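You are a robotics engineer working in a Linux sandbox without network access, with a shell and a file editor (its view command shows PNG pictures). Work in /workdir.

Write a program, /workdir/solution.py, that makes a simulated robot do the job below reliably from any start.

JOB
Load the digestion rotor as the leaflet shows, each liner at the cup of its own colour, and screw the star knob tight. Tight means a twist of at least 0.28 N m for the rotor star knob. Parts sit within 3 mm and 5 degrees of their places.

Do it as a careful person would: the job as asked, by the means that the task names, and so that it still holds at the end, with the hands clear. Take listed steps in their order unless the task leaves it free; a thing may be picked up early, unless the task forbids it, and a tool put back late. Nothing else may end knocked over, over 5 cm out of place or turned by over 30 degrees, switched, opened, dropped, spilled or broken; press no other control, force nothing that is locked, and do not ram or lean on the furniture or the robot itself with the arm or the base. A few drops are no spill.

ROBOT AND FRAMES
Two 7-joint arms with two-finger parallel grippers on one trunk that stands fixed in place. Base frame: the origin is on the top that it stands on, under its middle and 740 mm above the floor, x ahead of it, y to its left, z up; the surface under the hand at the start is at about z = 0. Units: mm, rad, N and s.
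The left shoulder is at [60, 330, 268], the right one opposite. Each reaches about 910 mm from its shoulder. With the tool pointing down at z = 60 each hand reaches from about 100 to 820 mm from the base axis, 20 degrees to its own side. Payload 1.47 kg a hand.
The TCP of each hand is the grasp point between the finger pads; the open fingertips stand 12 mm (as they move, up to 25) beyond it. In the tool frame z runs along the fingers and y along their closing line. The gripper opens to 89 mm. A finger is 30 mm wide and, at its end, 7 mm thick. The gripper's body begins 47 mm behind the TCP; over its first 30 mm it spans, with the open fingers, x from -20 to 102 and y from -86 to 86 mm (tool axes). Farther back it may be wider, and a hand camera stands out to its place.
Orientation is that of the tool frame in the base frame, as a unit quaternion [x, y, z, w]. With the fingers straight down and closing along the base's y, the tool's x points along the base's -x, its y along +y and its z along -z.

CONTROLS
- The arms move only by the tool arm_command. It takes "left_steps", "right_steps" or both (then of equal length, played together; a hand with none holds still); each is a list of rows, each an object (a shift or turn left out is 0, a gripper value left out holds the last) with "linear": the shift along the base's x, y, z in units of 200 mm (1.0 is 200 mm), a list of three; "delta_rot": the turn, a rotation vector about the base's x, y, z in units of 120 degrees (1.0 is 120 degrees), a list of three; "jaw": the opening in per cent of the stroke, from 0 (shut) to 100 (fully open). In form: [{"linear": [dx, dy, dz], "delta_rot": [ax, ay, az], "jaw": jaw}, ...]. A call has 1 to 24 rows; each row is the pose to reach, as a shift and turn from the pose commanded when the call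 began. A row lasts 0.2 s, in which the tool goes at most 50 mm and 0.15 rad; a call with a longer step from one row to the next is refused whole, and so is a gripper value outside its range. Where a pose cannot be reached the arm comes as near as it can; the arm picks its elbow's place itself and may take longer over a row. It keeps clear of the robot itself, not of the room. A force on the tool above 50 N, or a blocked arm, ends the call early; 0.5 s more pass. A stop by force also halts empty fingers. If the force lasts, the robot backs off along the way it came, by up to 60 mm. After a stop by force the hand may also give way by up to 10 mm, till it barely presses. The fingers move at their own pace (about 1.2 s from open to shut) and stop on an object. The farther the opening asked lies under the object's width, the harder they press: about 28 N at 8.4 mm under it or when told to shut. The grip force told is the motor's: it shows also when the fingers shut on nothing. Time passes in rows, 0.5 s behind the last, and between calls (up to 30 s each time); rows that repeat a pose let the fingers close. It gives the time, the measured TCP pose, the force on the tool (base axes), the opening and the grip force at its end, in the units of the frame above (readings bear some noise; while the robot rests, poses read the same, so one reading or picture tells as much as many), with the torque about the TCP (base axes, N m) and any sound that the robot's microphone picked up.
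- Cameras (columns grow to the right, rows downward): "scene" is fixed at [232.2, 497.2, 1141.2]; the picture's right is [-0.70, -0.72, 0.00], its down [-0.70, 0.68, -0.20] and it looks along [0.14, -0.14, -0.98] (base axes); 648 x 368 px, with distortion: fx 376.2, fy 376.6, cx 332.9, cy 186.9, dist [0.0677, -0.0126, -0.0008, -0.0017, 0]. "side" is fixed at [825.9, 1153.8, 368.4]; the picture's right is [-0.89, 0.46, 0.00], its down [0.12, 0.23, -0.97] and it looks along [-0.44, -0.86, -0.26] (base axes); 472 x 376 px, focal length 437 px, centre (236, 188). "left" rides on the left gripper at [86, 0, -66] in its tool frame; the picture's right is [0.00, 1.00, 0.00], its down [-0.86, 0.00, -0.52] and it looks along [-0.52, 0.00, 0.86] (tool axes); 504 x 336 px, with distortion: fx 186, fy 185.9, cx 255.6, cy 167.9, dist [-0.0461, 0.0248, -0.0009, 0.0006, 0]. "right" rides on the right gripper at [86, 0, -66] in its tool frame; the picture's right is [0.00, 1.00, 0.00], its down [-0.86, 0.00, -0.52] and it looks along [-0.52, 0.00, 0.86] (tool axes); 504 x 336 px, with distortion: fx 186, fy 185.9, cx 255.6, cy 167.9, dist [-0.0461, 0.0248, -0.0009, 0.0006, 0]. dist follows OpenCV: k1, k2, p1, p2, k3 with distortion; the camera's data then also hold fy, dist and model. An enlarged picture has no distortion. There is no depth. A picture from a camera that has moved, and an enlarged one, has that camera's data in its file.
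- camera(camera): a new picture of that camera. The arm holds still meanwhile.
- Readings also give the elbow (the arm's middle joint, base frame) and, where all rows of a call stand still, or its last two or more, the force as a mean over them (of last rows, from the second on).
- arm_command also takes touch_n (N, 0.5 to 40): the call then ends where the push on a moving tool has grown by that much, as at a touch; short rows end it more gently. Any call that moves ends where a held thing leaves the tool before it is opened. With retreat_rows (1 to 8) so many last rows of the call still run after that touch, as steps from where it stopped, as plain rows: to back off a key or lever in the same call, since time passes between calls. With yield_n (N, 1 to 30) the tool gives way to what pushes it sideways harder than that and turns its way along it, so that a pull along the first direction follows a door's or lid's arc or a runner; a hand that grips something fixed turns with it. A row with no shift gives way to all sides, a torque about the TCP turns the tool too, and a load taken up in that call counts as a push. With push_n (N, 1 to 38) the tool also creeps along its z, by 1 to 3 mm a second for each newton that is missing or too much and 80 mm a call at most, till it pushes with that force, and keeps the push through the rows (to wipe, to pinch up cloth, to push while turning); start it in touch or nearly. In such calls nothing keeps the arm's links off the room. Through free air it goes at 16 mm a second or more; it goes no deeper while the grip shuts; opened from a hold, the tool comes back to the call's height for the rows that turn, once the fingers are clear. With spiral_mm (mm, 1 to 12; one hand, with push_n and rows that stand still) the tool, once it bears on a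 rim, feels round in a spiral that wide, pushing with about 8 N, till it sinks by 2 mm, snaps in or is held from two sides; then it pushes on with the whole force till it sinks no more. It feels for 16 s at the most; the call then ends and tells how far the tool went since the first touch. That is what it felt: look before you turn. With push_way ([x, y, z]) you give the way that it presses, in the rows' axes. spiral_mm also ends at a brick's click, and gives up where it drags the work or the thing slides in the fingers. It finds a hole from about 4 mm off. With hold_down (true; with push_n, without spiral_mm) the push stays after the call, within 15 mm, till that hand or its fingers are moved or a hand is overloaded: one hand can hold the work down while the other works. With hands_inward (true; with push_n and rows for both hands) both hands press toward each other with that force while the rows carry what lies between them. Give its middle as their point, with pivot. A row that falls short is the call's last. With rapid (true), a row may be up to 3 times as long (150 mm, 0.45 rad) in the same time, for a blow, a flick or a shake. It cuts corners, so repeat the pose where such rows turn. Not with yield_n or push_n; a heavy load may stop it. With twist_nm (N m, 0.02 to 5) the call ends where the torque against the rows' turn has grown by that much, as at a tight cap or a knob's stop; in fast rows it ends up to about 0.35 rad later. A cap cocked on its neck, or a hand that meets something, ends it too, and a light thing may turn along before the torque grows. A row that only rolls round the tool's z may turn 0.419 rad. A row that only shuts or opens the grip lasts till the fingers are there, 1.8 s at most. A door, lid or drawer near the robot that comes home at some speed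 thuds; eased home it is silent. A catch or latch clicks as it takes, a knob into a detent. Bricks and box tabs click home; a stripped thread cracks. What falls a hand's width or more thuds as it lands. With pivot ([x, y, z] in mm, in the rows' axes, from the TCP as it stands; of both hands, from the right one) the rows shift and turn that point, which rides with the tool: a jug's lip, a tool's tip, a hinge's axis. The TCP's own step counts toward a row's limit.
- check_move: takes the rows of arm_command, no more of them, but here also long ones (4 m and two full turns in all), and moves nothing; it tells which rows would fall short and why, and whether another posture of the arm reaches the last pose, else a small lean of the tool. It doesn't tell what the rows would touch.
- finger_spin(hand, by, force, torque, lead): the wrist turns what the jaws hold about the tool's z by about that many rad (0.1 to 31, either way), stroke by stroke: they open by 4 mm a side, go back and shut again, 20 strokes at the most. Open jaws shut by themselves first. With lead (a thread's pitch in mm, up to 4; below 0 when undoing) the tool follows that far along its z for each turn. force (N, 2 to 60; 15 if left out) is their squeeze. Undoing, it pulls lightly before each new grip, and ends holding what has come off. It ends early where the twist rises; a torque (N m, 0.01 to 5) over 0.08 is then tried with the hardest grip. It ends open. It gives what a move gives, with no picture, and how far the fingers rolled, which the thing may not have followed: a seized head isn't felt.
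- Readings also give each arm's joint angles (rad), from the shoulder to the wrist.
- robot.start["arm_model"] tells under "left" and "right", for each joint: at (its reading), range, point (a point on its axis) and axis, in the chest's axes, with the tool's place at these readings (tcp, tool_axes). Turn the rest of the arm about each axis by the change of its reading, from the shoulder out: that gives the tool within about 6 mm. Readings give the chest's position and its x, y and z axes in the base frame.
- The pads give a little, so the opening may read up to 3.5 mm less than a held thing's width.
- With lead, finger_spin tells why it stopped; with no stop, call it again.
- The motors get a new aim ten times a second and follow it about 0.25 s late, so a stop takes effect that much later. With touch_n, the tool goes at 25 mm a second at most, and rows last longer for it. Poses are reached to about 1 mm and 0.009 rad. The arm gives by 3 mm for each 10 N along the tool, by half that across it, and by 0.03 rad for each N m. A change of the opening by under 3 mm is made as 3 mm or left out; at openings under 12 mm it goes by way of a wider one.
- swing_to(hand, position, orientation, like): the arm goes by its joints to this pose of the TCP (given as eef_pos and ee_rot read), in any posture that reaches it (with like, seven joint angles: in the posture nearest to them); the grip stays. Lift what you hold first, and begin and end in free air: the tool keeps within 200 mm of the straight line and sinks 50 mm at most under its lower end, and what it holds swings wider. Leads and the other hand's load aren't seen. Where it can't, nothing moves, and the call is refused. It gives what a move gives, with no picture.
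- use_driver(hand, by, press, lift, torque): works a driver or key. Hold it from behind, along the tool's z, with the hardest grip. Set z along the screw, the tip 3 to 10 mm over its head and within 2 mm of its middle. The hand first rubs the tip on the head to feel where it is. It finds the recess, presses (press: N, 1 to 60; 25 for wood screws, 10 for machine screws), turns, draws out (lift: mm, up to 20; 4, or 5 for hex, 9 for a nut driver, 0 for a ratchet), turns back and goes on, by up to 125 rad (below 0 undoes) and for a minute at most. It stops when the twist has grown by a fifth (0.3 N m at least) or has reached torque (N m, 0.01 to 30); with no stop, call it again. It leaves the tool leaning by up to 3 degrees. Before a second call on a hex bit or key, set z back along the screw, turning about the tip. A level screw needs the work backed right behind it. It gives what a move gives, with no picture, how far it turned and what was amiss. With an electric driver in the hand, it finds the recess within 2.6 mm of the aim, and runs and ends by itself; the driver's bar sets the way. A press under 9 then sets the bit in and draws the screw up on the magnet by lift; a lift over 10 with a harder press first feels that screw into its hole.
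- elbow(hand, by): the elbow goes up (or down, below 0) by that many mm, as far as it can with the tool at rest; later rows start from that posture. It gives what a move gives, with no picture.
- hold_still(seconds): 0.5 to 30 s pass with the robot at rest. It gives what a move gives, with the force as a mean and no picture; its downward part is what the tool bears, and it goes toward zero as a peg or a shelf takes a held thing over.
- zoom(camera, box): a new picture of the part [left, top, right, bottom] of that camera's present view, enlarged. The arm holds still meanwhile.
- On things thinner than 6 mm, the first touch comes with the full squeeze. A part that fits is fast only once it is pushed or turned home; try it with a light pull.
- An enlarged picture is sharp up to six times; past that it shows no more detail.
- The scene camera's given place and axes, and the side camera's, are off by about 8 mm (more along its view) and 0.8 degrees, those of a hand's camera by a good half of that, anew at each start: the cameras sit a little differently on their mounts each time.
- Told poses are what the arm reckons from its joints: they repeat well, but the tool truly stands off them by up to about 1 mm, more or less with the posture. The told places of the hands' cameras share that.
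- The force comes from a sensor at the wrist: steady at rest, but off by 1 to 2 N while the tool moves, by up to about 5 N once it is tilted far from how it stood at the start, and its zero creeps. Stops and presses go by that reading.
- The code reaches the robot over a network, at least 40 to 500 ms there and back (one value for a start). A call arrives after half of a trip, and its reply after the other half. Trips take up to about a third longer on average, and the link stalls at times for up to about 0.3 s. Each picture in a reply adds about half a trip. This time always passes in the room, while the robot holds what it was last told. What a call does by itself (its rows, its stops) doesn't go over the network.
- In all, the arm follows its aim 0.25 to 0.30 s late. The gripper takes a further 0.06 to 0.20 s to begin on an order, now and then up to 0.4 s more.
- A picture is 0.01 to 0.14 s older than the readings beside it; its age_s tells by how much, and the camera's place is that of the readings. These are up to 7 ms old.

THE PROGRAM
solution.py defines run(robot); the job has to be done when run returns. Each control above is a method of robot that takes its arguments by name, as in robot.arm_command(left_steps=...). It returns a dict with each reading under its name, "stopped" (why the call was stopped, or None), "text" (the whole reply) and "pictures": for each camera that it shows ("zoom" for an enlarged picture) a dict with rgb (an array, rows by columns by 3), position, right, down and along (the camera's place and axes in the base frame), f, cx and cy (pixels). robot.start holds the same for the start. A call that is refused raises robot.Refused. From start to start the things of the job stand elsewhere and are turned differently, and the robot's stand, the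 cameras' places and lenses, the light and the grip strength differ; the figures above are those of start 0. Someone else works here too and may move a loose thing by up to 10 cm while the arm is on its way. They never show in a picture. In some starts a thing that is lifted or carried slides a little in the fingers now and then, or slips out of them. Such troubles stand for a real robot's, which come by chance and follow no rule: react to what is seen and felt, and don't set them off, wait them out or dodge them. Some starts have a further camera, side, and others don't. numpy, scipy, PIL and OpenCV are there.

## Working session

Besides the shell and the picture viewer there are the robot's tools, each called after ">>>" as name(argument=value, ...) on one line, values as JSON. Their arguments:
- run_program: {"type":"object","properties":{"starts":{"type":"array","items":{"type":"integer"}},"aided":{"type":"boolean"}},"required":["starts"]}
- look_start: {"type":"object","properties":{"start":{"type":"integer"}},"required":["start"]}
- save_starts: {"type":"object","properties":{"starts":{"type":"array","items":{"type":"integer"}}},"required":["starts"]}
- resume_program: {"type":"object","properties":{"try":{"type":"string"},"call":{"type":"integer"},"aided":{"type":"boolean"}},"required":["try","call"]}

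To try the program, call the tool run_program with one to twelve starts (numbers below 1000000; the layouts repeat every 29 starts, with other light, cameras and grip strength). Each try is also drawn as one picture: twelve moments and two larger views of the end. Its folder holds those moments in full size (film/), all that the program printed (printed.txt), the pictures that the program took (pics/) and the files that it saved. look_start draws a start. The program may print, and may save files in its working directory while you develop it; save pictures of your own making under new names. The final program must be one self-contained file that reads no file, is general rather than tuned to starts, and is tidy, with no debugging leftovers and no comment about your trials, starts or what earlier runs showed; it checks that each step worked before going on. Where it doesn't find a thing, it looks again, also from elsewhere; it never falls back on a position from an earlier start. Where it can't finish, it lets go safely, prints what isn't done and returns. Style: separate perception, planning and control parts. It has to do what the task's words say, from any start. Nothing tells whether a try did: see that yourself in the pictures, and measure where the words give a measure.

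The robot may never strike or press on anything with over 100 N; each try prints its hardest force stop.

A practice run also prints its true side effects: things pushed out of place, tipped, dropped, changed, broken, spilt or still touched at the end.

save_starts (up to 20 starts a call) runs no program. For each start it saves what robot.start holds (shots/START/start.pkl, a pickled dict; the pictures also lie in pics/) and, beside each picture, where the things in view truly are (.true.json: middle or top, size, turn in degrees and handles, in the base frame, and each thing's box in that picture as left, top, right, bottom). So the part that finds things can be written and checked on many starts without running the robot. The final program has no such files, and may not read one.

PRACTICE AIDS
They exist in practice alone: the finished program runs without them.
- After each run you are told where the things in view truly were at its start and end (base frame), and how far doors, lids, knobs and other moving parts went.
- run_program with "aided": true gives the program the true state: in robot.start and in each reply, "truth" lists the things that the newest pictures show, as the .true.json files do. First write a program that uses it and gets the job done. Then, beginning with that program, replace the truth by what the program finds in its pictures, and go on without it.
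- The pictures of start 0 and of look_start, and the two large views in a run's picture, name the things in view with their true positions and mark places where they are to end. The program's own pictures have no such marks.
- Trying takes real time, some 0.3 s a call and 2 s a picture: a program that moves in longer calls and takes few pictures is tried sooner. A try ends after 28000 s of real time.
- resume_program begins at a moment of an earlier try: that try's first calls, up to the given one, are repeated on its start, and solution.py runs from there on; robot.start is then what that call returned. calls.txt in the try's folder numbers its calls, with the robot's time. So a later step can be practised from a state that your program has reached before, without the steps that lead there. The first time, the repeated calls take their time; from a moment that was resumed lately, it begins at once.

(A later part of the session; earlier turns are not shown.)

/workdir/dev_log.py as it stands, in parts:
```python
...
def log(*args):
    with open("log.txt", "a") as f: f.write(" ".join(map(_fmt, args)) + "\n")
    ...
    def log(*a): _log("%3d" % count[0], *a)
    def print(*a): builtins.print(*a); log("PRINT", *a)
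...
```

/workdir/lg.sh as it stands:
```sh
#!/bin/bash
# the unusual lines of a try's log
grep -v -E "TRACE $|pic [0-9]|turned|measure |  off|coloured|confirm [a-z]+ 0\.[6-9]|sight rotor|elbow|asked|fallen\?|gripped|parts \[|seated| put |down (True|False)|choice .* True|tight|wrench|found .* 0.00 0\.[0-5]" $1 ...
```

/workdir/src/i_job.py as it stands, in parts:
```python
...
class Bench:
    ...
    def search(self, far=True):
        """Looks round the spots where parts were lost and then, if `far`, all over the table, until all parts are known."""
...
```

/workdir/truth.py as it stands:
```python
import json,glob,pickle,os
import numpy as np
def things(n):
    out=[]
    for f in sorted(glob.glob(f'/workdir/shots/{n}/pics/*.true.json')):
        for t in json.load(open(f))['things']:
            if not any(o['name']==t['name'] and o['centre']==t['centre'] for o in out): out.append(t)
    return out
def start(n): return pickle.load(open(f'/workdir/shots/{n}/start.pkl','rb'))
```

>>> run_program(starts=[62,64,41,42,43,44])

```text
start 62: the program ran to its end; ended at 858 s after 493 calls; force stops 0; side effects: none; picture: runs/031_start62/film.png
truly, at the start (base frame, mm): digestion rotor middle [263.0, 273.0, 84.0], turned 152.0 degrees; pressure sleeve middle [559.0, 261.0, 42.0], turned 129.0 degrees; red banded liner middle [95.0, -30.0, 52.0], turned 14.0 degrees; liner lid middle [455.0, 187.0, 14.0], turned -34.0 degrees; pressure sleeve middle [481.0, 125.0, 42.0], turned -132.0 degrees; yellow banded liner middle [140.0, 132.0, 52.0], turned 84.0 degrees; liner lid middle [489.0, 237.0, 14.0], turned -40.0 degrees; pressure sleeve middle [414.0, 477.0, 42.0], turned -141.0 degrees; green banded liner middle [277.0, -21.0, 52.0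], turned -131.0 degrees; liner lid middle [402.0, 68.0, 14.0], turned -89.0 degrees; pressure sleeve middle [345.0, 119.0, 42.0], turned 149.0 degrees; blue banded liner middle [175.0, 21.0, 52.0], turned -97.0 degrees; liner lid middle [204.0, 83.0, 14.0], turned -169.0 degrees; rotor clamping cross middle [502.0, 378.0, 15.0], turned 25.0 degrees; rotor star knob middle [158.0, -89.0, 11.0], turned -35.0 degrees; leaflet middle [487.0, -45.0, 133.0], turned -135.0 degrees
truly, at the end (base frame, mm): digestion rotor middle [263.0, 273.0, 84.0], turned 151.0 degrees; pressure sleeve middle [317.0, 289.0, 56.0], turned 126.0 degrees; red banded liner middle [316.0, 288.0, 66.0], turned 32.0 degrees; liner lid middle [280.0, 219.0, 124.0], turned -50.0 degrees; pressure sleeve middle [209.0, 256.0, 56.0], turned 64.0 degrees; yellow banded liner middle [247.0, 326.0, 66.0], turned -133.0 degrees; liner lid middle [247.0, 326.0, 124.0], turned 4.0 degrees; pressure sleeve middle [279.0, 219.0, 56.0], turned 164.0 degrees; green banded liner middle [210.0, 256.0, 66.0], turned 142.0 degrees; liner lid middle [317.0, 289.0, 124.0], turned -112.0 degrees; pressure sleeve middle [247.0, 326.0, 56.0], turned -104.0 degrees; blue banded liner middle [280.0, 219.0, 66.0], turned -65.0 degrees; liner lid middle [210.0, 256.0, 124.0], turned 167.0 degrees; rotor clamping cross middle [263.0, 273.0, 138.0], turned -28.0 degrees; rotor star knob middle [263.0, 273.0, 164.0], turned 28.0 degrees; leaflet middle [487.0, -45.0, 133.0], turned -135.0 degrees
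lid at the yellow cup: the part is no longer where it was
INDUCED DROP of lid [249. 326. 127.]
lid at the yellow cup: a move was stopped: the held thing left the tool
INDUCED DROP of cross [263. 272. 175.]
cross: a move was stopped: the held thing left the tool
The rotor is loaded and the knob tightened to 0.45 N m.
real 581 s, cpu 61 s, calls 493

start 64: the program ran to its end; ended at 474 s after 268 calls; force stops 0; side effects: none; picture: runs/031_start64/film.png
truly, at the start (base frame, mm): digestion rotor middle [333.0, 281.0, 84.0], turned -4.0 degrees; pressure sleeve middle [94.0, 245.0, 42.0], turned 168.0 degrees; red banded liner middle [402.0, 52.0, 52.0], turned -44.0 degrees; liner lid middle [201.0, 568.0, 14.0], turned 46.0 degrees; pressure sleeve middle [166.0, 312.0, 42.0], turned -7.0 degrees; yellow banded liner middle [337.0, 112.0, 52.0], turned -136.0 degrees; liner lid middle [163.0, 227.0, 14.0], turned 8.0 degrees; pressure sleeve middle [258.0, 460.0, 42.0], turned -120.0 degrees; green banded liner middle [405.0, 137.0, 52.0], turned -53.0 degrees; liner lid middle [71.0, 154.0, 14.0], turned 60.0 degrees; pressure sleeve middle [510.0, 554.0, 42.0], turned -63.0 degrees; blue banded liner middle [268.0, 60.0, 52.0], turned -174.0 degrees; liner lid middle [457.0, -62.0, 14.0], turned 103.0 degrees; rotor clamping cross middle [248.0, 680.0, 15.0], turned -89.0 degrees; rotor star knob middle [230.0, -28.0, 11.0], turned -87.0 degrees; weighing paper box middle [628.0, -320.0, 25.0], turned -84.0 degrees
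truly, at the end (base frame, mm): digestion rotor middle [333.0, 281.0, 84.0], turned -4.0 degrees; pressure sleeve middle [375.0, 318.0, 56.0], turned -101.0 degrees; red banded liner middle [402.0, 52.0, 52.0], turned -44.0 degrees; liner lid middle [201.0, 568.0, 14.0], turned 46.0 degrees; pressure sleeve middle [208.0, 232.0, 20.0], turned -54.0 degrees; yellow banded liner middle [337.0, 112.0, 52.0], turned -136.0 degrees; liner lid middle [94.0, 157.0, 14.0], turned 39.0 degrees; pressure sleeve middle [291.0, 244.0, 56.0], turned 81.0 degrees; green banded liner middle [405.0, 137.0, 52.0], turned -53.0 degrees; liner lid middle [37.0, 127.0, 14.0], turned 60.0 degrees; pressure sleeve middle [296.0, 324.0, 56.0], turned -6.0 degrees; blue banded liner middle [268.0, 60.0, 52.0], turned -174.0 degrees; liner lid middle [457.0, -62.0, 14.0], turned 103.0 degrees; rotor clamping cross middle [248.0, 680.0, 15.0], turned -89.0 degrees; rotor star knob middle [230.0, -28.0, 11.0], turned -87.0 degrees; leaflet middle [594.0, 245.0, 133.0], turned -92.0 degrees
INDUCED DROP of sleeve [335. 266. 222.]
sleeve at the yellow cup: a move was stopped: the held thing left the tool
sleeve at the yellow cup: the fingers met something on the way down
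sleeve at the yellow cup: the fingers met something on the way down
sleeve at the yellow cup: the fingers met something on the way down
sleeve at the yellow cup: the fingers met something on the way down
sleeve at the yellow cup: the fingers met something on the way down
sleeve at the yellow cup: the fingers met something on the way down
sleeve at the yellow cup: the fingers met something on the way down
sleeve at the yellow cup: the fingers met something on the way down
sleeve at the yellow cup: the fingers met something on the way down
Stopped because 10 tries at one step failed. Not done: sleeve at the yellow cup, liner at the blue cup, liner at the red cup, liner at the green cup, liner at the yellow cup, lid at the blue cup, lid at the red cup, lid at the green cup, lid at the yellow cup, cross, knob, tightening the knob.
real 431 s, cpu 102 s, calls 268

start 41: the program ran to its end; ended at 1130 s after 736 calls; force stops 0; side effects: dr plate was dropped, not set down; dr sleeve3 was dropped, not set down; picture: runs/031_start41/film.png
truly, at the start (base frame, mm): digestion rotor middle [253.0, 204.0, 84.0], turned -66.0 degrees; pressure sleeve middle [377.0, 88.0, 42.0], turned 38.0 degrees; red banded liner middle [162.0, -63.0, 52.0], turned -68.0 degrees; liner lid middle [370.0, 355.0, 14.0], turned 99.0 degrees; pressure sleeve middle [446.0, 234.0, 42.0], turned -117.0 degrees; yellow banded liner middle [196.0, -14.0, 52.0], turned 60.0 degrees; liner lid middle [563.0, 280.0, 14.0], turned 94.0 degrees; pressure sleeve middle [471.0, 166.0, 42.0], turned 122.0 degrees; green banded liner middle [322.0, -31.0, 52.0], turned -64.0 degrees; liner lid middle [192.0, 413.0, 14.0], turned -52.0 degrees; pressure sleeve middle [450.0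, 445.0, 42.0], turned -35.0 degrees; blue banded liner middle [252.0, -96.0, 52.0], turned -78.0 degrees; liner lid middle [86.0, 147.0, 14.0], turned -91.0 degrees; rotor clamping cross middle [606.0, 464.0, 15.0], turned -144.0 degrees; rotor star knob middle [35.0, -132.0, 11.0], turned -67.0 degrees; leaflet middle [511.0, -62.0, 133.0], turned -135.0 degrees
truly, at the end (base frame, mm): 
INDUCED DROP of sleeve [370. 141. 145.]
sleeve at the yellow cup: a move was stopped: the held thing left the tool
INDUCED DROP of sleeve [424. 127. 123.]
sleeve at the yellow cup: a move was stopped: the held thing left the tool
liner at the green cup: a move was stopped: stopped in row 5 (left hand): the held thing left the tool; the commanded pose is now the measured one
liner at the green cup: the part has slid in the fingers
INDUCED DROP of lid [354. 290. 182.]
lid at the red cup: a move was stopped: the held thing left the tool
INDUCED DROP of lid [387. 209. 222.]
lid at the red cup: a move was stopped: the held thing left the tool
lid at the green cup: the part is no longer where it was
INDUCED DROP of cross [488. 293. 222.]
cross: a move was stopped: the held thing left the tool
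cross: a move was stopped: stopped in row 4 (left hand): the held thing left the tool; the commanded pose is now the measured one
knob: a move was stopped: stopped in row 5 (left hand): the held thing left the tool; the commanded pose is now the measured one
The rotor is loaded and the knob tightened to 0.46 N m.
real 872 s, cpu 151 s, calls 736

start 42: the program ran to its end; ended at 1302 s after 791 calls; force stops 0; side effects: none; picture: runs/031_start42/film.png
truly, at the start (base frame, mm): digestion rotor middle [184.0, 174.0, 84.0], turned -47.0 degrees; pressure sleeve middle [436.0, 273.0, 42.0], turned -38.0 degrees; red banded liner middle [231.0, -88.0, 52.0], turned -71.0 degrees; liner lid middle [347.0, 413.0, 14.0], turned -135.0 degrees; pressure sleeve middle [334.0, 248.0, 42.0], turned -47.0 degrees; yellow banded liner middle [157.0, -48.0, 52.0], turned -114.0 degrees; liner lid middle [386.0, 98.0, 14.0], turned 175.0 degrees; pressure sleeve middle [372.0, 319.0, 42.0], turned -129.0 degrees; green banded liner middle [308.0, -9.0, 52.0], turned 38.0 degrees; liner lid middle [168.0, -135.0, 14.0], turned -97.0 degrees; pressure sleeve middle [584.0, 238.0, 42.0], turned -116.0 degrees; blue banded liner middle [85.0, 39.0, 52.0], turned 34.0 degrees; liner lid middle [242.0, 10.0, 14.0], turned -77.0 degrees; rotor clamping cross middle [554.0, 485.0, 15.0], turned -64.0 degrees; rotor star knob middle [97.0, -104.0, 11.0], turned 11.0 degrees; leaflet middle [500.0, -44.0, 133.0], turned -133.0 degrees
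truly, at the end (base frame, mm): digestion rotor middle [184.0, 175.0, 84.0], turned -49.0 degrees; pressure sleeve middle [239.0, 171.0, 56.0], turned -32.0 degrees; red banded liner middle [128.0, 179.0, 66.0], turned -178.0 degrees; liner lid middle [240.0, 171.0, 124.0], turned 171.0 degrees; pressure sleeve middle [188.0, 231.0, 56.0], turned 29.0 degrees; yellow banded liner middle [180.0, 120.0, 66.0], turned -99.0 degrees; liner lid middle [128.0, 179.0, 124.0], turned 101.0 degrees; pressure sleeve middle [128.0, 179.0, 56.0], turned 27.0 degrees; green banded liner middle [240.0, 171.0, 66.0], turned 66.0 degrees; liner lid middle [180.0, 120.0, 124.0], turned -41.0 degrees; pressure sleeve middle [180.0, 120.0, 56.0], turned -112.0 degrees; blue banded liner middle [188.0, 232.0, 66.0], turned -122.0 degrees; liner lid middle [189.0, 231.0, 124.0], turned -11.0 degrees; rotor clamping cross middle [185.0, 176.0, 138.0], turned -139.0 degrees; rotor star knob middle [184.0, 175.0, 164.0], turned 45.0 degrees; leaflet middle [500.0, -44.0, 133.0], turned -133.0 degrees
INDUCED DROP of sleeve [183. 118. 182.]
sleeve at the yellow cup: a move was stopped: the held thing left the tool
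sleeve at the yellow cup: the part is not in its seat
INDUCED DROP of liner [187. 230. 133.]
liner at the blue cup: a move was stopped: the held thing left the tool
INDUCED DROP of lid [ 168. -135.  122.]
lid at the yellow cup: a move was stopped: the held thing left the tool
INDUCED DROP of lid [182. 117. 182.]
lid at the yellow cup: a move was stopped: the held thing left the tool
lid at the yellow cup: the part is not in its seat
INDUCED DROP of lid [234. -16. 182.]
lid at the yellow cup: a move was stopped: the held thing left the tool
lid at the yellow cup: the hand fell short of its goal
lid at the yellow cup: the hand fell short of its goal
lid at the yellow cup: the hand fell short of its goal
The rotor is loaded and the knob tightened to 0.43 N m.
real 1058 s, cpu 274 s, calls 791

start 43: the program ran to its end; ended at 927 s after 495 calls; force stops 0; side effects: none; picture: runs/031_start43/film.png
truly, at the start (base frame, mm): digestion rotor middle [355.0, -229.0, 84.0], turned -51.0 degrees; pressure sleeve middle [59.0, -202.0, 42.0], turned 25.0 degrees; red banded liner middle [707.0, -241.0, 52.0], turned -88.0 degrees; liner lid middle [433.0, -92.0, 14.0], turned -166.0 degrees; pressure sleeve middle [281.0, -65.0, 42.0], turned 150.0 degrees; yellow banded liner middle [470.0, -328.0, 52.0], turned -174.0 degrees; liner lid middle [246.0, -374.0, 14.0], turned -35.0 degrees; pressure sleeve middle [234.0, -141.0, 42.0], turned 5.0 degrees; green banded liner middle [540.0, -242.0, 52.0], turned -41.0 degrees; liner lid middle [632.0, -292.0, 14.0], turned -59.0 degrees; pressure sleeve middle [177.0, -38.0, 42.0], turned -112.0 degrees; blue banded liner middle [554.0, -372.0, 52.0], turned -147.0 degrees; liner lid middle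 [402.0, -405.0, 14.0], turned 143.0 degrees; rotor clamping cross middle [162.0, 133.0, 15.0], turned 85.0 degrees; rotor star knob middle [698.0, -458.0, 11.0], turned -10.0 degrees; leaflet middle [564.0, 0.0, 133.0], turned -44.0 degrees
truly, at the end (base frame, mm): digestion rotor middle [355.0, -229.0, 84.0], turned -51.0 degrees; pressure sleeve middle [411.0, -236.0, 56.0], turned -42.0 degrees; red banded liner middle [299.0, -224.0, 66.0], turned 9.0 degrees; liner lid middle [300.0, -224.0, 124.0], turned -52.0 degrees; pressure sleeve middle [299.0, -224.0, 56.0], turned -115.0 degrees; yellow banded liner middle [349.0, -285.0, 66.0], turned 117.0 degrees; liner lid middle [411.0, -235.0, 124.0], turned -2.0 degrees; pressure sleeve middle [349.0, -285.0, 56.0], turned -102.0 degrees; green banded liner middle [411.0, -235.0, 66.0], turned -36.0 degrees; liner lid middle [349.0, -285.0, 124.0], turned -75.0 degrees; pressure sleeve middle [362.0, -174.0, 56.0], turned -109.0 degrees; blue banded liner middle [362.0, -175.0, 66.0], turned -95.0 degrees; liner lid middle [362.0, -174.0, 124.0], turned -173.0 degrees; rotor clamping cross middle [356.0, -230.0, 138.0], turned 39.0 degrees; rotor star knob middle [355.0, -229.0, 164.0], turned 19.0 degrees; leaflet middle [564.0, 0.0, 133.0], turned -44.0 degrees
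INDUCED DROP of sleeve [178. -39. 122.]
sleeve at the blue cup: a move was stopped: the held thing left the tool
INDUCED DROP of cross [147.  66. 221.]
cross: a move was stopped: the held thing left the tool
The rotor is loaded and the knob tightened to 0.45 N m.
real 599 s, cpu 53 s, calls 495

start 44: the program ran to its end; ended at 737 s after 450 calls; force stops 0; side effects: none; picture: runs/031_start44/film.png
truly, at the start (base frame, mm): digestion rotor middle [333.0, 221.0, 84.0], turned -127.0 degrees; pressure sleeve middle [404.0, 86.0, 42.0], turned -74.0 degrees; red banded liner middle [205.0, -49.0, 52.0], turned 38.0 degrees; liner lid middle [555.0, 320.0, 14.0], turned 100.0 degrees; pressure sleeve middle [252.0, 414.0, 42.0], turned 92.0 degrees; yellow banded liner middle [204.0, 88.0, 52.0], turned -155.0 degrees; liner lid middle [429.0, 410.0, 14.0], turned -22.0 degrees; pressure sleeve middle [517.0, 186.0, 42.0], turned -174.0 degrees; green banded liner middle [369.0, 28.0, 52.0], turned -72.0 degrees; liner lid middle [273.0, 11.0, 14.0], turned -88.0 degrees; pressure sleeve middle [632.0, 233.0, 42.0], turned 96.0 degrees; blue banded liner middle [169.0, 6.0, 52.0], turned 77.0 degrees; liner lid middle [156.0, 135.0, 14.0], turned 97.0 degrees; rotor clamping cross middle [489.0, 543.0, 15.0], turned -8.0 degrees; rotor star knob middle [255.0, -130.0, 11.0], turned 113.0 degrees; leaflet middle [529.0, -26.0, 133.0], turned -135.0 degrees
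truly, at the end (base frame, mm): digestion rotor middle [333.0, 221.0, 84.0], turned -127.0 degrees; pressure sleeve middle [389.0, 229.0, 56.0], turned -7.0 degrees; red banded liner middle [325.0, 277.0, 66.0], turned 175.0 degrees; liner lid middle [324.0, 278.0, 124.0], turned 137.0 degrees; pressure sleeve middle [325.0, 277.0, 56.0], turned 149.0 degrees; yellow banded liner middle [278.0, 213.0, 66.0], turned -119.0 degrees; liner lid middle [341.0, 165.0, 124.0], turned -63.0 degrees; pressure sleeve middle [341.0, 166.0, 56.0], turned 116.0 degrees; green banded liner middle [341.0, 165.0, 66.0], turned -70.0 degrees; liner lid middle [278.0, 213.0, 124.0], turned -120.0 degrees; pressure sleeve middle [278.0, 213.0, 56.0], turned 6.0 degrees; blue banded liner middle [389.0, 229.0, 66.0], turned 138.0 degrees; liner lid middle [390.0, 228.0, 124.0], turned 134.0 degrees; rotor clamping cross middle [357.0, 253.0, 113.0], turned -37.0 degrees; rotor star knob middle [255.0, -130.0, 11.0], turned 113.0 degrees; leaflet middle [529.0, -26.0, 133.0], turned -135.0 degrees
INDUCED DROP of liner [280. 212. 182.]
liner at the yellow cup: a move was stopped: the held thing left the tool
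liner at the yellow cup: the part is not in its seat
INDUCED DROP of cross [335. 221. 222.]
cross: a move was stopped: the held thing left the tool
cross: the part is not in its seat
Stopped because the part for the cross is out of reach. Not done: cross, knob, tightening the knob.
real 757 s, cpu 300 s, calls 450
```

```bash
cd /workdir; ./lg.sh runs/031_start64 220 | grep -v " found " | tail -50; grep -A4 "met something" runs/031_start64/log.txt | head -5
```

```text
123 PRINT INDUCED DROP of sleeve [335. 266. 222.]
124 PRINT sleeve at the yellow cup: a move was stopped: the held thing left the tool
124 lost at [335.19 266.03 221.82] 29.90
129 gone lid [162.58 227.89   0.  ] 0.06
145 choice left -58.81 False
150 review fallen sleeve [206.97 231.42  20.11] [0.47 0.29 0.11] 89.24 0.59
150 pick sleeve None [241.05 255.96  19.55] moved [0.47 0.29 0.11] 0.59 [ -0.62 174.84  40.65  -1.89   0.     0.79  -0.  ]
155 PRINT sleeve at the yellow cup: the fingers met something on the way down
159 review fallen sleeve [206.74 231.48  19.87] [-0.23  0.07 -0.24] 89.30 0.69
159 choice left -67.53 False
163 review fallen sleeve [206.62 231.53  19.88] [-0.12  0.04  0.02] 89.18 0.57
163 pick sleeve None [240.7  256.07  19.28] moved [-0.12  0.04  0.02] 0.57 [ -0.62 174.5   40.43  -1.89  -0.     0.79  -0.  ]
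168 PRINT sleeve at the yellow cup: the fingers met something on the way down
172 review fallen sleeve [206.77 231.71  19.71] [ 0.14  0.18 -0.17] 89.33 0.66
172 choice left -75.33 False
176 review fallen sleeve [206.85 231.28  20.04] [ 0.08 -0.44  0.33] 89.20 0.57
176 pick sleeve None [240.92 255.82  19.46] moved [ 0.08 -0.44  0.33] 0.57 [ -0.63 174.83  40.59  -1.89  -0.     0.79   0.  ]
181 PRINT sleeve at the yellow cup: the fingers met something on the way down
185 review fallen sleeve [206.95 231.59  20.01] [ 0.1   0.32 -0.04] 89.35 0.69
185 choice left -82.42 False
189 review fallen sleeve [207.57 231.93  20.  ] [ 0.62  0.34 -0.01] 90.00 0.59
189 pick sleeve None [173.48 207.4   20.  ] moved [ 0.62  0.34 -0.01] 0.59 [ -0.62 175.03  40.54  -1.9    0.     0.79  -0.  ]
194 PRINT sleeve at the yellow cup: the fingers met something on the way down
198 review fallen sleeve [206.85 231.48  19.81] [-0.72 -0.46 -0.19] 90.67 0.71
198 choice left -91.03 False
202 review fallen sleeve [206.72 231.24  20.12] [-0.13 -0.24  0.31] 90.92 0.67
202 pick sleeve None [172.63 206.71  20.79] moved [-0.13 -0.24  0.31] 0.67 [ -0.63 174.74  40.66  -1.89   0.     0.79  -0.  ]
207 PRINT sleeve at the yellow cup: the fingers met something on the way down
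211 review fallen sleeve [206.81 231.53  20.04] [ 0.09  0.29 -0.07] 90.67 0.75
211 choice left -99.08 False
215 review fallen sleeve [206.71 231.51  20.14] [-0.09 -0.01  0.1 ] 90.85 0.64
215 pick sleeve None [172.63 206.97  20.76] moved [-0.09 -0.01  0.1 ] 0.64 [ -0.62 174.58  40.68  -1.89  -0.     0.79   0.  ]
220 PRINT sleeve at the yellow cup: the fingers met something on the way down
224 review fallen sleeve [206.63 231.27  19.9 ] [-0.08 -0.24 -0.23] 90.76 0.71
224 choice left -108.50 False
228 review fallen sleeve [206.42 231.42  19.8 ] [-0.21  0.15 -0.1 ] 90.87 0.65
228 pick sleeve None [172.34 206.88  20.44] moved [-0.21  0.15 -0.1 ] 0.65 [ -0.63 174.4   40.35  -1.89  -0.     0.79   0.  ]
233 PRINT sleeve at the yellow cup: the fingers met something on the way down
236 gone liner [335.54 112.37   0.  ] 0.57
237 review fallen sleeve [206.59 231.7   20.15] [0.16 0.28 0.35] 90.76 0.71
241 review fallen sleeve [206.55 231.81  18.89] [-0.04  0.11 -1.25] 90.26 0.92
242 choice left -116.06 False
247 review fallen sleeve [206.88 231.6   19.98] [ 0.34 -0.22  1.08] 90.76 0.65
247 pick sleeve None [172.79 207.08  20.53] moved [ 0.34 -0.22  1.08] 0.65 [ -0.62 174.67  40.52  -1.89   0.     0.79  -0.  ]
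252 PRINT sleeve at the yellow cup: the fingers met something on the way down
256 review fallen sleeve [206.9  231.58  19.99] [ 0.02 -0.02  0.01] 90.71 0.75
256 choice left -122.70 False
260 review fallen sleeve [206.66 231.24  19.95] [-0.24 -0.34 -0.04] 90.89 0.64
260 pick sleeve None [172.57 206.72  20.6 ] moved [-0.24 -0.34 -0.04] 0.64 [ -0.63 174.7   40.49  -1.89   0.     0.79  -0.  ]
265 PRINT sleeve at the yellow cup: the fingers met something on the way down
155 PRINT sleeve at the yellow cup: the fingers met something on the way down
159 review fallen sleeve [206.74 231.48  19.87] [-0.23  0.07 -0.24] 89.30 0.69
159    pic 39
159 choice left -67.53 False
163 review fallen sleeve [206.62 231.53  19.88] [-0.12  0.04  0.02] 89.18 0.57
```

View /workdir/runs/031_start41/film.png

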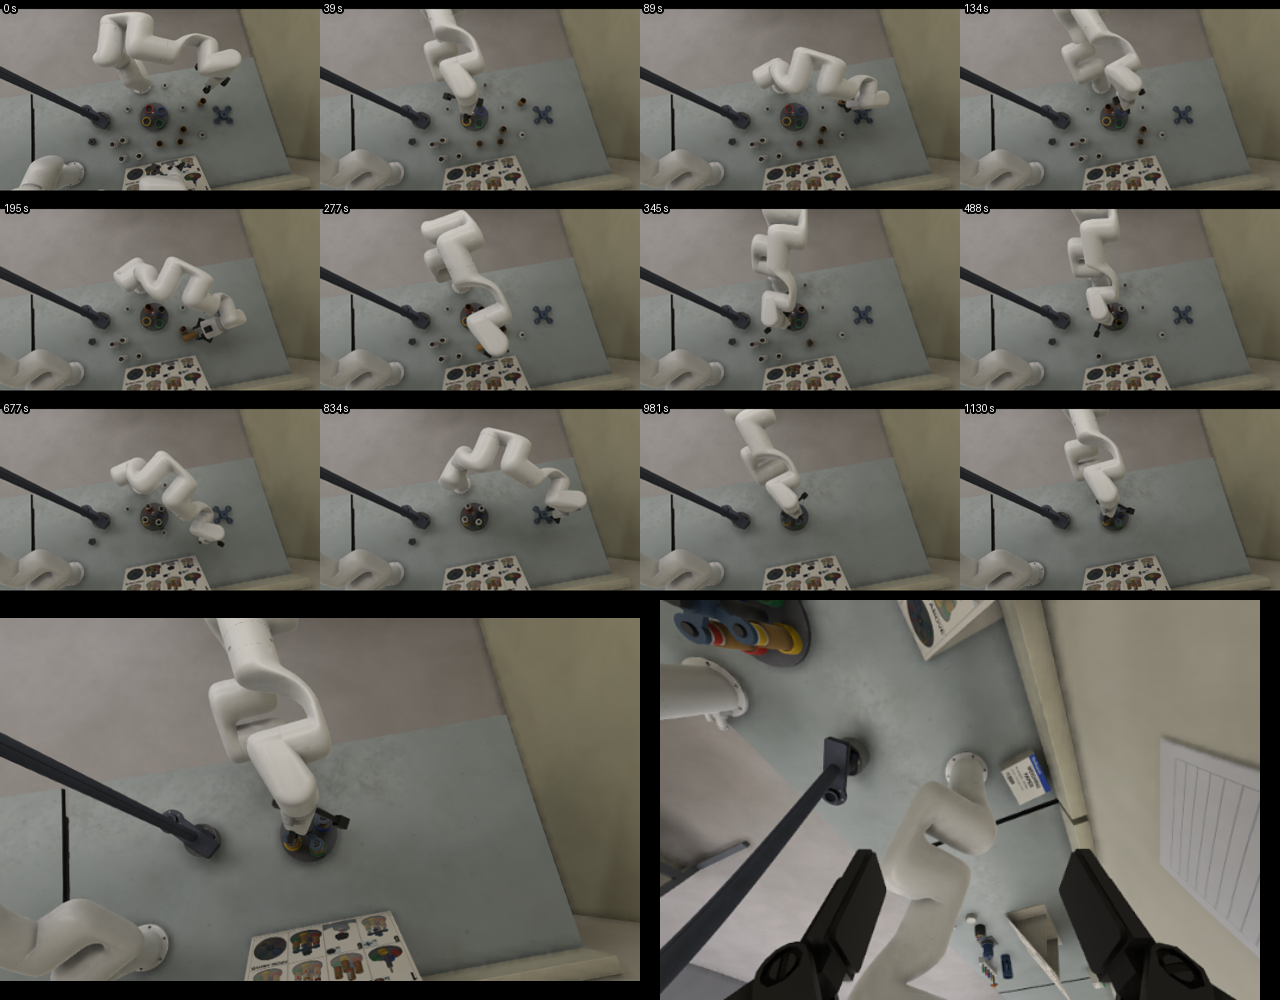

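```bash
cd /workdir; awk '$1>=124 && $1<=160' runs/031_start64/log.txt | grep -v -E "pic [0-9]|fallen\?" | cut -c1-170; awk '$1>=233 && $1<=243' runs/031_start64/log.txt | grep -v -E "pic [0-9]|fallen\?" | cut -c1-170; grep " parts " runs/031_start64/log.txt
```

```text
124 TRACE 
124 PRINT sleeve at the yellow cup: a move was stopped: the held thing left the tool
124 lost at [335.19 266.03 221.82] 29.90
128     [call 128 elbow] None 
129 gone lid [162.58 227.89   0.  ] 0.06
131 found sleeve [206.5  231.13  20.  ] 90.00 0.87 None True True
132 found lid [381.5  111.73  16.41] 156.82 0.18 None True True
133 found lid [383.21 109.59  15.19] 119.38 0.13 None True True
134 found lid [143.66 351.09  15.35] 124.54 0.09 None False True
135 found lid [464.7   86.73  16.61] 143.64 0.17 None True True
136 found lid [198.64 565.06  18.12] 26.62 0.56 None True False
137 found lid [198.72 560.51  15.71] 128.00 0.54 None False False
138 found lid [525.32 386.65  16.07] 162.38 0.21 None False True
139 found lid [540.88 229.54  14.  ] 0.00 0.32 None False True
142 found lid [ 36.53 125.8   13.96] 0.00 0.91 None True True
143 measure sleeve 0.96 shift [ 1.51 -0.88 -0.27] top [ 1.33 -0.63 -0.27] tilt 0.15
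143   coloured True
143   seated sleeve at the blue cup [ 1.41 -0.7   0.12] 0.15
144 measure sleeve 0.97 shift [2.18 1.08 0.09] top [2.01 1.25 0.09] tilt 0.14
144   coloured True
144   seated sleeve at the red cup [ 1.33 -1.57  0.74] 0.14
145 measure sleeve 0.97 shift [ 0.27 -1.03 -0.32] top [ 0.2  -0.49 -0.32] tilt 0.26
145   coloured True
145   seated sleeve at the green cup [ 0.94 -0.72  0.62] 0.26
145 choice left -58.81 False
148     [call 148 elbow] None 
150 review fallen sleeve [206.97 231.42  20.11] [0.47 0.29 0.11] 89.24 0.59
150 pick sleeve None [241.05 255.96  19.55] moved [0.47 0.29 0.11] 0.59 [ -0.62 174.84  40.65  -1.89   0.     0.79  -0.  ]
154 confirm sleeve 0.91 [ 0.36  0.92 -0.08] 1.00
155     [call 155 arm_command] stopped in row 2 (left hand): the force on the tool changed by as much as was asked; the commanded pose now lies on the row's line, as far 
155 TRACE 
155 PRINT sleeve at the yellow cup: the fingers met something on the way down
159 review fallen sleeve [206.74 231.48  19.87] [-0.23  0.07 -0.24] 89.30 0.69
159 choice left -67.53 False
233     [call 233 arm_command] stopped in row 2 (left hand): the force on the tool changed by as much as was asked; the commanded pose now lies on the row's line, as far 
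233 TRACE 
233 PRINT sleeve at the yellow cup: the fingers met something on the way down
236 gone liner [335.54 112.37   0.  ] 0.57
237 review fallen sleeve [206.59 231.7   20.15] [0.16 0.28 0.35] 90.76 0.71
239     [call 239 elbow] None 
241 review fallen sleeve [206.55 231.81  18.89] [-0.04  0.11 -1.25] 90.26 0.92
242 found liner [335.44 112.05  52.2 ] 0.00 0.95 yellow True True
242 choice left -116.06 False
 42 parts [[sleeve None [257.00 460.00]] [sleeve None [508.00 554.00]] [lid None [456.00 -62.00]] [sleeve None [165.00 311.00]] [liner yellow [336.00 111.00]] [lid None [162.00 227.00]] [liner red [401.00 52.00]] [liner green [404.00 137.00]] [lid None [199.00 567.00]] [cross None [246.00 679.00]] [sleeve None [94.00 244.00]] [lid None [71.00 153.00]] [liner blue [268.00 60.00]] [knob None [229.00 -28.00]]] []
```

```bash
cd /workdir; ./lg.sh runs/031_start44 200 | tail -30; ./lg.sh runs/031_start42 330 | grep -A12 -E "lost at \[23" | grep -v " found "| cut -c1-200;  grep -A12 " short " runs/031_start42/log.txt | grep -v "down" | grep -E "short t|eef_pos|ee_rot|joint|out of reach" | cut -c1-220; grep -B3 " short time" runs/031_start42/log.txt | cut -c1-200
```

```text
 12 calibration left [3.95 1.93 2.1 ] [-1.26  0.86 13.61] 0.16 [0.92 0.91 0.92 0.88]
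148 PRINT INDUCED DROP of liner [280. 212. 182.]
149 PRINT liner at the yellow cup: a move was stopped: the held thing left the tool
149 lost at [279.42 212.06 182.22] 22.10
167 PRINT liner at the yellow cup: the part is not in its seat
174 found liner [199.34 112.64  16.  ] 90.00 0.80 yellow True True
174 choice left -31.14 False
180 review fallen liner [198.82 112.99  16.75] [-0.52  0.35  0.75] 88.74 0.89
180 pick liner yellow [231.22 153.65  15.6 ] moved [-0.52  0.35  0.75] 0.89 [ -0.82 246.77  26.88  -1.42   0.     0.     0.  ]
189 held 0.52 shift [-0.08 -0.35 -0.02] turn [-0.    0.24 -0.  ] gap 31.60
189 set down liner [473.38 296.86  16.  ] 90.00 [ -0.08 420.73  27.13  -0.26   0.     0.02  -0.  ]
192 held 0.58 shift [ 0.46  0.21 -0.01] turn [-0.    0.07 -0.  ] gap 31.60
195   down [ 0.92 -0.3  -1.09] [-0.3 -0.3  0.7] [ 0.43  0.25 -0.33  2.41  0.16  0.51 -0.38]
201 found liner [523.01 277.37  16.  ] 90.00 0.87 yellow True True
201 choice left -2.00 False
206 review fallen liner [522.38 277.42  15.86] [-0.63  0.05 -0.14] 89.31 0.66
206 pick liner yellow [473.64 295.54  15.24] moved [-0.63  0.05 -0.14] 0.66 [ -0.13 501.12  37.28  -0.22  -0.     0.79   0.  ]
215 set down liner [473.38 296.86   0.  ] 0.00 [ -0.13 405.63 107.74   1.18   0.    -0.54   0.  ]
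221   down [  1.01  -0.43 -12.81] [ 0.4 -2.2  1.8] [ 0.51  0.   -0.19  2.52 -0.87  0.71  2.07]
226 found liner [462.05 275.51  52.11] 0.00 0.93 yellow True True
420 PRINT INDUCED DROP of cross [335. 221. 222.]
421 PRINT cross: a move was stopped: the held thing left the tool
421 lost at [334.89 220.58 221.96] 38.10
438 PRINT cross: the part is not in its seat
445 found cross [373.38 285.64  27.93] 24.41 -0.09 None True True
446 found cross [443.11 275.21  41.29] 25.02 0.16 None True True
447 found cross [382.6  190.15  35.95] 18.99 0.04 None True True
448 found cross [357.67 252.21 112.34] 0.42 0.90 None True True
540 lost at [233.13 -16.83 181.73] 26.00
561 choice right -45.60 False
566 review fallen lid [ 229.29 -304.05   17.54] [0.26 0.68 1.36] 133.38 0.69
566 pick lid None [ 233.72 -294.89   27.16] moved [0.26 0.68 1.36] 0.69 [  0.18 175.4   35.28   0.93  -0.     0.52   0.  ]
600 short time: 995.1
left_eef_pos: [264.6, -2.0, 167.9]
left_ee_rot: [0.734, -0.632, -0.189, -0.163]
left_joint angles: [3.063, -0.934, -1.578, 1.899, -0.794, 1.85, 0.34]
left hand out of reach, approached as far as the arm can: row 18 (row 18: joint 1 at its 
605 short time: 1000.4
left_eef_pos: [265.0, -2.5, 167.8]
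left_ee_rot: [0.732, -0.635, -0.184, -0.163]
left_joint angles: [3.06, -0.932, -1.573, 1.904, -0.801, 1.845, 0.337]
left hand out of reach, approached as far as the arm can: row 1 (row 1: joint 1 at its
610 short time: 1004.6
left_eef_pos: [264.2, -3.1, 167.6]
left_ee_rot: [0.732, -0.635, -0.184, -0.163]
left_joint angles: [3.063, -0.93, -1.574, 1.904, -0.799, 1.845, 0.339]
left hand out of reach, approached as far as the arm can: row 1 (row 1: joint 1 at i
595 fallen? lid [ 92.39 116.91  14.  ] 124.00 0.20
595 fallen? lid [123.79 -94.39  17.  ] 53.00 0.19
595 choice left -21.99 False
600 short time: 995.1
--
603 review fallen lid [227.35 -20.3   15.29] [ 0.31 -3.36 -1.23] 124.02 0.73
603    pic 180
603 choice left -20.15 False
605 short time: 1000.4
--
608 review fallen lid [226.69 -19.54  13.36] [-0.66  0.76 -1.93] 124.05 0.72
608    pic 181
608 choice left -20.18 False
610 short time: 1004.6
```

```bash
cd /workdir; awk '$1>=540' runs/031_start42/log.txt | grep -E "choice|pick|set down|  down|  off|put |PRINT|elbow" | cut -c1-190 | head -40; python3 - <<'E'
import glob,re,numpy as np
from truth import *
print(start(0)['arm_model']['left']['range'])
for f in sorted(glob.glob('runs/0[23]*/log.txt')):
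    q=[]
    for l in open(f):
        m=re.search(r' (off|down) .*\[([^\]]*)\]$',l.strip())
        if m and len(m.group(2).split())==7: q.append([float(l.split()[0])]+list(map(float,m.group(2).split())))
    q=np.array(q)
    if len(q):
        bad=q[np.abs(q[:,3])>1.3]
        if len(bad): print(f,len(q),len(bad),bad[:3,:5].tolist())
E
```

```text
540 PRINT lid at the yellow cup: a move was stopped: the held thing left the tool
544     [call 544 elbow] None 
561 choice right -45.60 False
564     [call 564 elbow] None 
566 pick lid None [ 233.72 -294.89   27.16] moved [0.26 0.68 1.36] 0.69 [  0.18 175.4   35.28   0.93  -0.     0.52   0.  ]
575 set down lid [241.96  -2.8   26.28] 108.00 [  1.07 376.64  40.16   0.02  -0.03   0.81   0.01]
580   down [ 0.52 -0.01 -5.67] [-0.1  0.4 -0.1] [-1.64 -0.72  2.65  1.77  0.22  1.54 -0.22]
585     [call 585 elbow] None 
595 choice left -21.99 False
left_elbow: [299.0, 295.9, 441.9]
600 PRINT lid at the yellow cup: the hand fell short of its goal
603 choice left -20.15 False
left_elbow: [299.0, 297.0, 443.0]
605 PRINT lid at the yellow cup: the hand fell short of its goal
608 choice left -20.18 False
left_elbow: [298.8, 296.0, 443.0]
610 PRINT lid at the yellow cup: the hand fell short of its goal
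613 choice left -21.38 False
616     [call 616 elbow] None 
618 pick lid None [228.04  -7.76  20.76] moved [-0.53  0.12 -0.47] 0.62 [ -1.12 385.9   29.88  -0.59  -0.     0.26   0.  ]
627 set down lid [203.41 -56.55  14.66] 72.00 [ -1.22 412.04  29.11   1.21   0.    -0.65   0.  ]
632   down [-0.78  0.09 -1.45] [-0.5  1.1  0.6] [ 2.37  0.4  -0.91  2.49 -0.79  0.48  2.22]
636     [call 636 elbow] None 
638 choice left 16.92 True
641 pick lid None [186.22 -56.8    0.  ] moved [-0.15 -0.15 -0.09] 0.85 [ -1.26 406.91  39.98  -0.05   0.     0.     0.  ]
650 put lid at the yellow cup 16.91 [ -1.05 243.95 149.37   0.06  -0.     0.     0.  ]
652     [call 652 elbow] None 
655   off [-0.    0.01 42.86] 0.17 [ 1.25 -0.83 -0.18  2.8  -0.14  1.16  0.19]
658   down True short -0.74 [-0.14 -0.39 -0.74] [0.1 1.1 0.3] 18.10
661 choice left 16.77 True
664 pick cross None [554.58 485.18   0.  ] moved [ 0.64 -0.05  0.  ] 0.81 [  0.3  518.45  34.65   0.15   0.     0.    -0.  ]
673 put cross 16.27 [ -0.9  198.41 157.8    0.09   0.    -0.     0.  ]
677   off [-0.03 -0.44 98.75] 0.09 [ 1.13 -1.06 -0.15  2.72 -0.13  1.48  0.26]
680   down True short -0.15 [ 0.92  0.03 -0.15] [-0.3  0.7 -0.2] 48.00
683 choice left 8.83 True
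686 pick knob None [  97.51 -103.91    0.  ] moved [-0.24  0.8   0.  ] 0.86 [ -1.48 435.54  27.43   0.42   0.     0.     0.  ]
695 put knob 8.06 [ -0.9  198.88 181.25   0.87  -0.     0.     0.  ]
699   off [ 0.34 -0.28 48.97] 0.16 [ 1.01 -1.04 -0.08  2.79 -0.07  1.4   0.94]
702   down True short -0.13 [0.2  0.17 8.67] [-1.1  4.7  0.2] 41.60
711     [call 711 elbow] None 
[[-3.05433, 3.05433], [-2.02458, 2.05949], [-3.05433, 3.05433], [-0.05236, 3.15905], [-3.05433, 3.05433], [-1.65806, 3.10669], [-3.05433, 3.05433]]
runs/021_start11/log.txt 47 17 [[140.0, 0.6, 301.14, 84.3, -0.42], [162.0, 0.57, 319.41, 34.1, -0.4], [184.0, 0.59, 315.82, 33.4, -0.24]]
runs/021_start18/log.txt 53 20 [[100.0, 0.55, 552.42, 35.5, -0.72], [120.0, 0.67, 551.68, 34.6, 0.73], [141.0, 0.54, 495.23, 33.7, 1.04]]
runs/022_start12/log.txt 18 2 [[83.0, -0.19, 432.07, 33.64, -1.54], [107.0, -0.01, 426.34, 74.12, 0.38]]
runs/022_start13/log.txt 16 1 [[130.0, -0.05, 402.22, 86.41, -1.17]]
runs/022_start19/log.txt 19 2 [[121.0, 0.16, 360.61, 40.6, -1.21], [145.0, -0.04, 412.83, 73.83, 0.04]]
runs/024_start17/log.txt 19 4 [[489.0, -0.91, 357.15, 28.88, 0.04], [519.0, -0.92, 364.42, 23.89, -0.13], [521.0, -0.93, 368.61, 24.5, -0.29]]
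runs/025_start14/log.txt 22 1 [[227.0, 0.87, 343.6, 56.09, 1.05]]
runs/025_start21/log.txt 21 1 [[183.0, 1.04, 360.54, 58.0, 0.01]]
runs/026_start25/log.txt 15 6 [[285.0, 2.94, 0.75, -2.46, 2.64], [309.0, 2.85, 0.52, -2.55, 2.55], [333.0, 2.79, 0.48, -2.22, 2.42]]
runs/026_start33/log.txt 21 2 [[63.0, -0.84, 370.28, 69.27, -1.26], [89.0, 0.41, 379.52, 68.88, -1.28]]
runs/030_start49/log.txt 31 9 [[113.0, 0.21, 435.84, 32.65, 0.83], [155.0, 0.31, 477.09, 84.12, 1.17], [247.0, 0.03, 388.14, 74.42, -0.01]]
runs/030_start56/log.txt 6 1 [[189.0, -0.08, 530.94, 72.51, 1.28]]
runs/031_start41/log.txt 23 5 [[126.0, -0.47, 406.9, 86.43, -1.1], [153.0, -0.61, 418.47, 30.84, 1.66], [179.0, -0.55, 420.26, 73.57, -1.37]]
runs/031_start42/log.txt 22 6 [[183.0, -0.35, 339.59, 43.48, -1.4], [242.0, -0.05, 403.02, 85.17, -1.17], [538.0, 1.12, 638.83, 25.5, 1.49]]
runs/031_start44/log.txt 16 2 [[189.0, -0.08, 420.73, 27.13, -0.26], [215.0, -0.13, 405.63, 107.74, 1.18]]
```

```bash
cd /workdir && ls && wc -l src/* && cat build.py
```

```text
__pycache__
build.py
built.py
d0.npy
dev_drop.py
dev_log.py
dev_wary.py
dev_x.py
devlib.py
droplib.py
e1.py
e2.py
e3.py
e4.py
ed.py
explore_lib.py
final_candidate.py
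fitdev.py
kin_test.py
lg.sh
m1.py
m2.py
m3.py
m4.py
m5.py
m6.py
m7.py
m8.py
main.py
meas.py
o2
o4.txt
o7.txt
p1.py
p2.py
p3.py
p4.py
p5.py
p6.py
p7.py
pics
plot_layouts.py
runs
sheet.py
shots
show.sh
slides.py
sol_dev.py
solution.py
src
src_bak1
src_bak2
src_bak3
src_bak4
src_bak5
start0
t_6.py
t_cal.py
t_col.py
t_conf.py
t_cross.py
t_cup.py
t_dbg.py
t_det.py
t_fall.py
t_fall2.py
t_far.py
t_geo.py
t_h2.py
t_h3.py
t_held.py
t_near.py
t_park.py
t_plan.py
t_reach.py
t_right.py
t_room.py
t_rot.py
t_seq.py
truth.py
view
   230 src/a_head.py
   211 src/b_perception.py
   443 src/c_outline.py
   380 src/e_planning.py
   229 src/g_control.py
   889 src/i_job.py
  2382 total
import glob,sys,re
def source(extra=()):
    return ''.join(open(f).read() for f in sorted(glob.glob('/workdir/src/*.py')))+''.join('\n\n'+open('/workdir/'+f).read() for f in extra)
def final():
    lines=[l for l in source().split('\n') if not re.match(r'\s*(if [^:]*: )?(log|debug_picture)\(',l) and not l.endswith('# dev')]
    return re.sub(r'\n{4,}','\n\n\n','\n'.join(lines))
def load():
    import os; t='/workdir/.built%d'%os.getpid(); open(t,'w').write(source()); os.replace(t,'/workdir/built.py')
    import importlib; sys.path.insert(0,'/workdir'); return importlib.import_module('built')
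if __name__=='__main__':
    open('/workdir/solution.py','w').write((source(sys.argv[1:]) if sys.argv[1:] else final()).rstrip('\n')+'\n')
```

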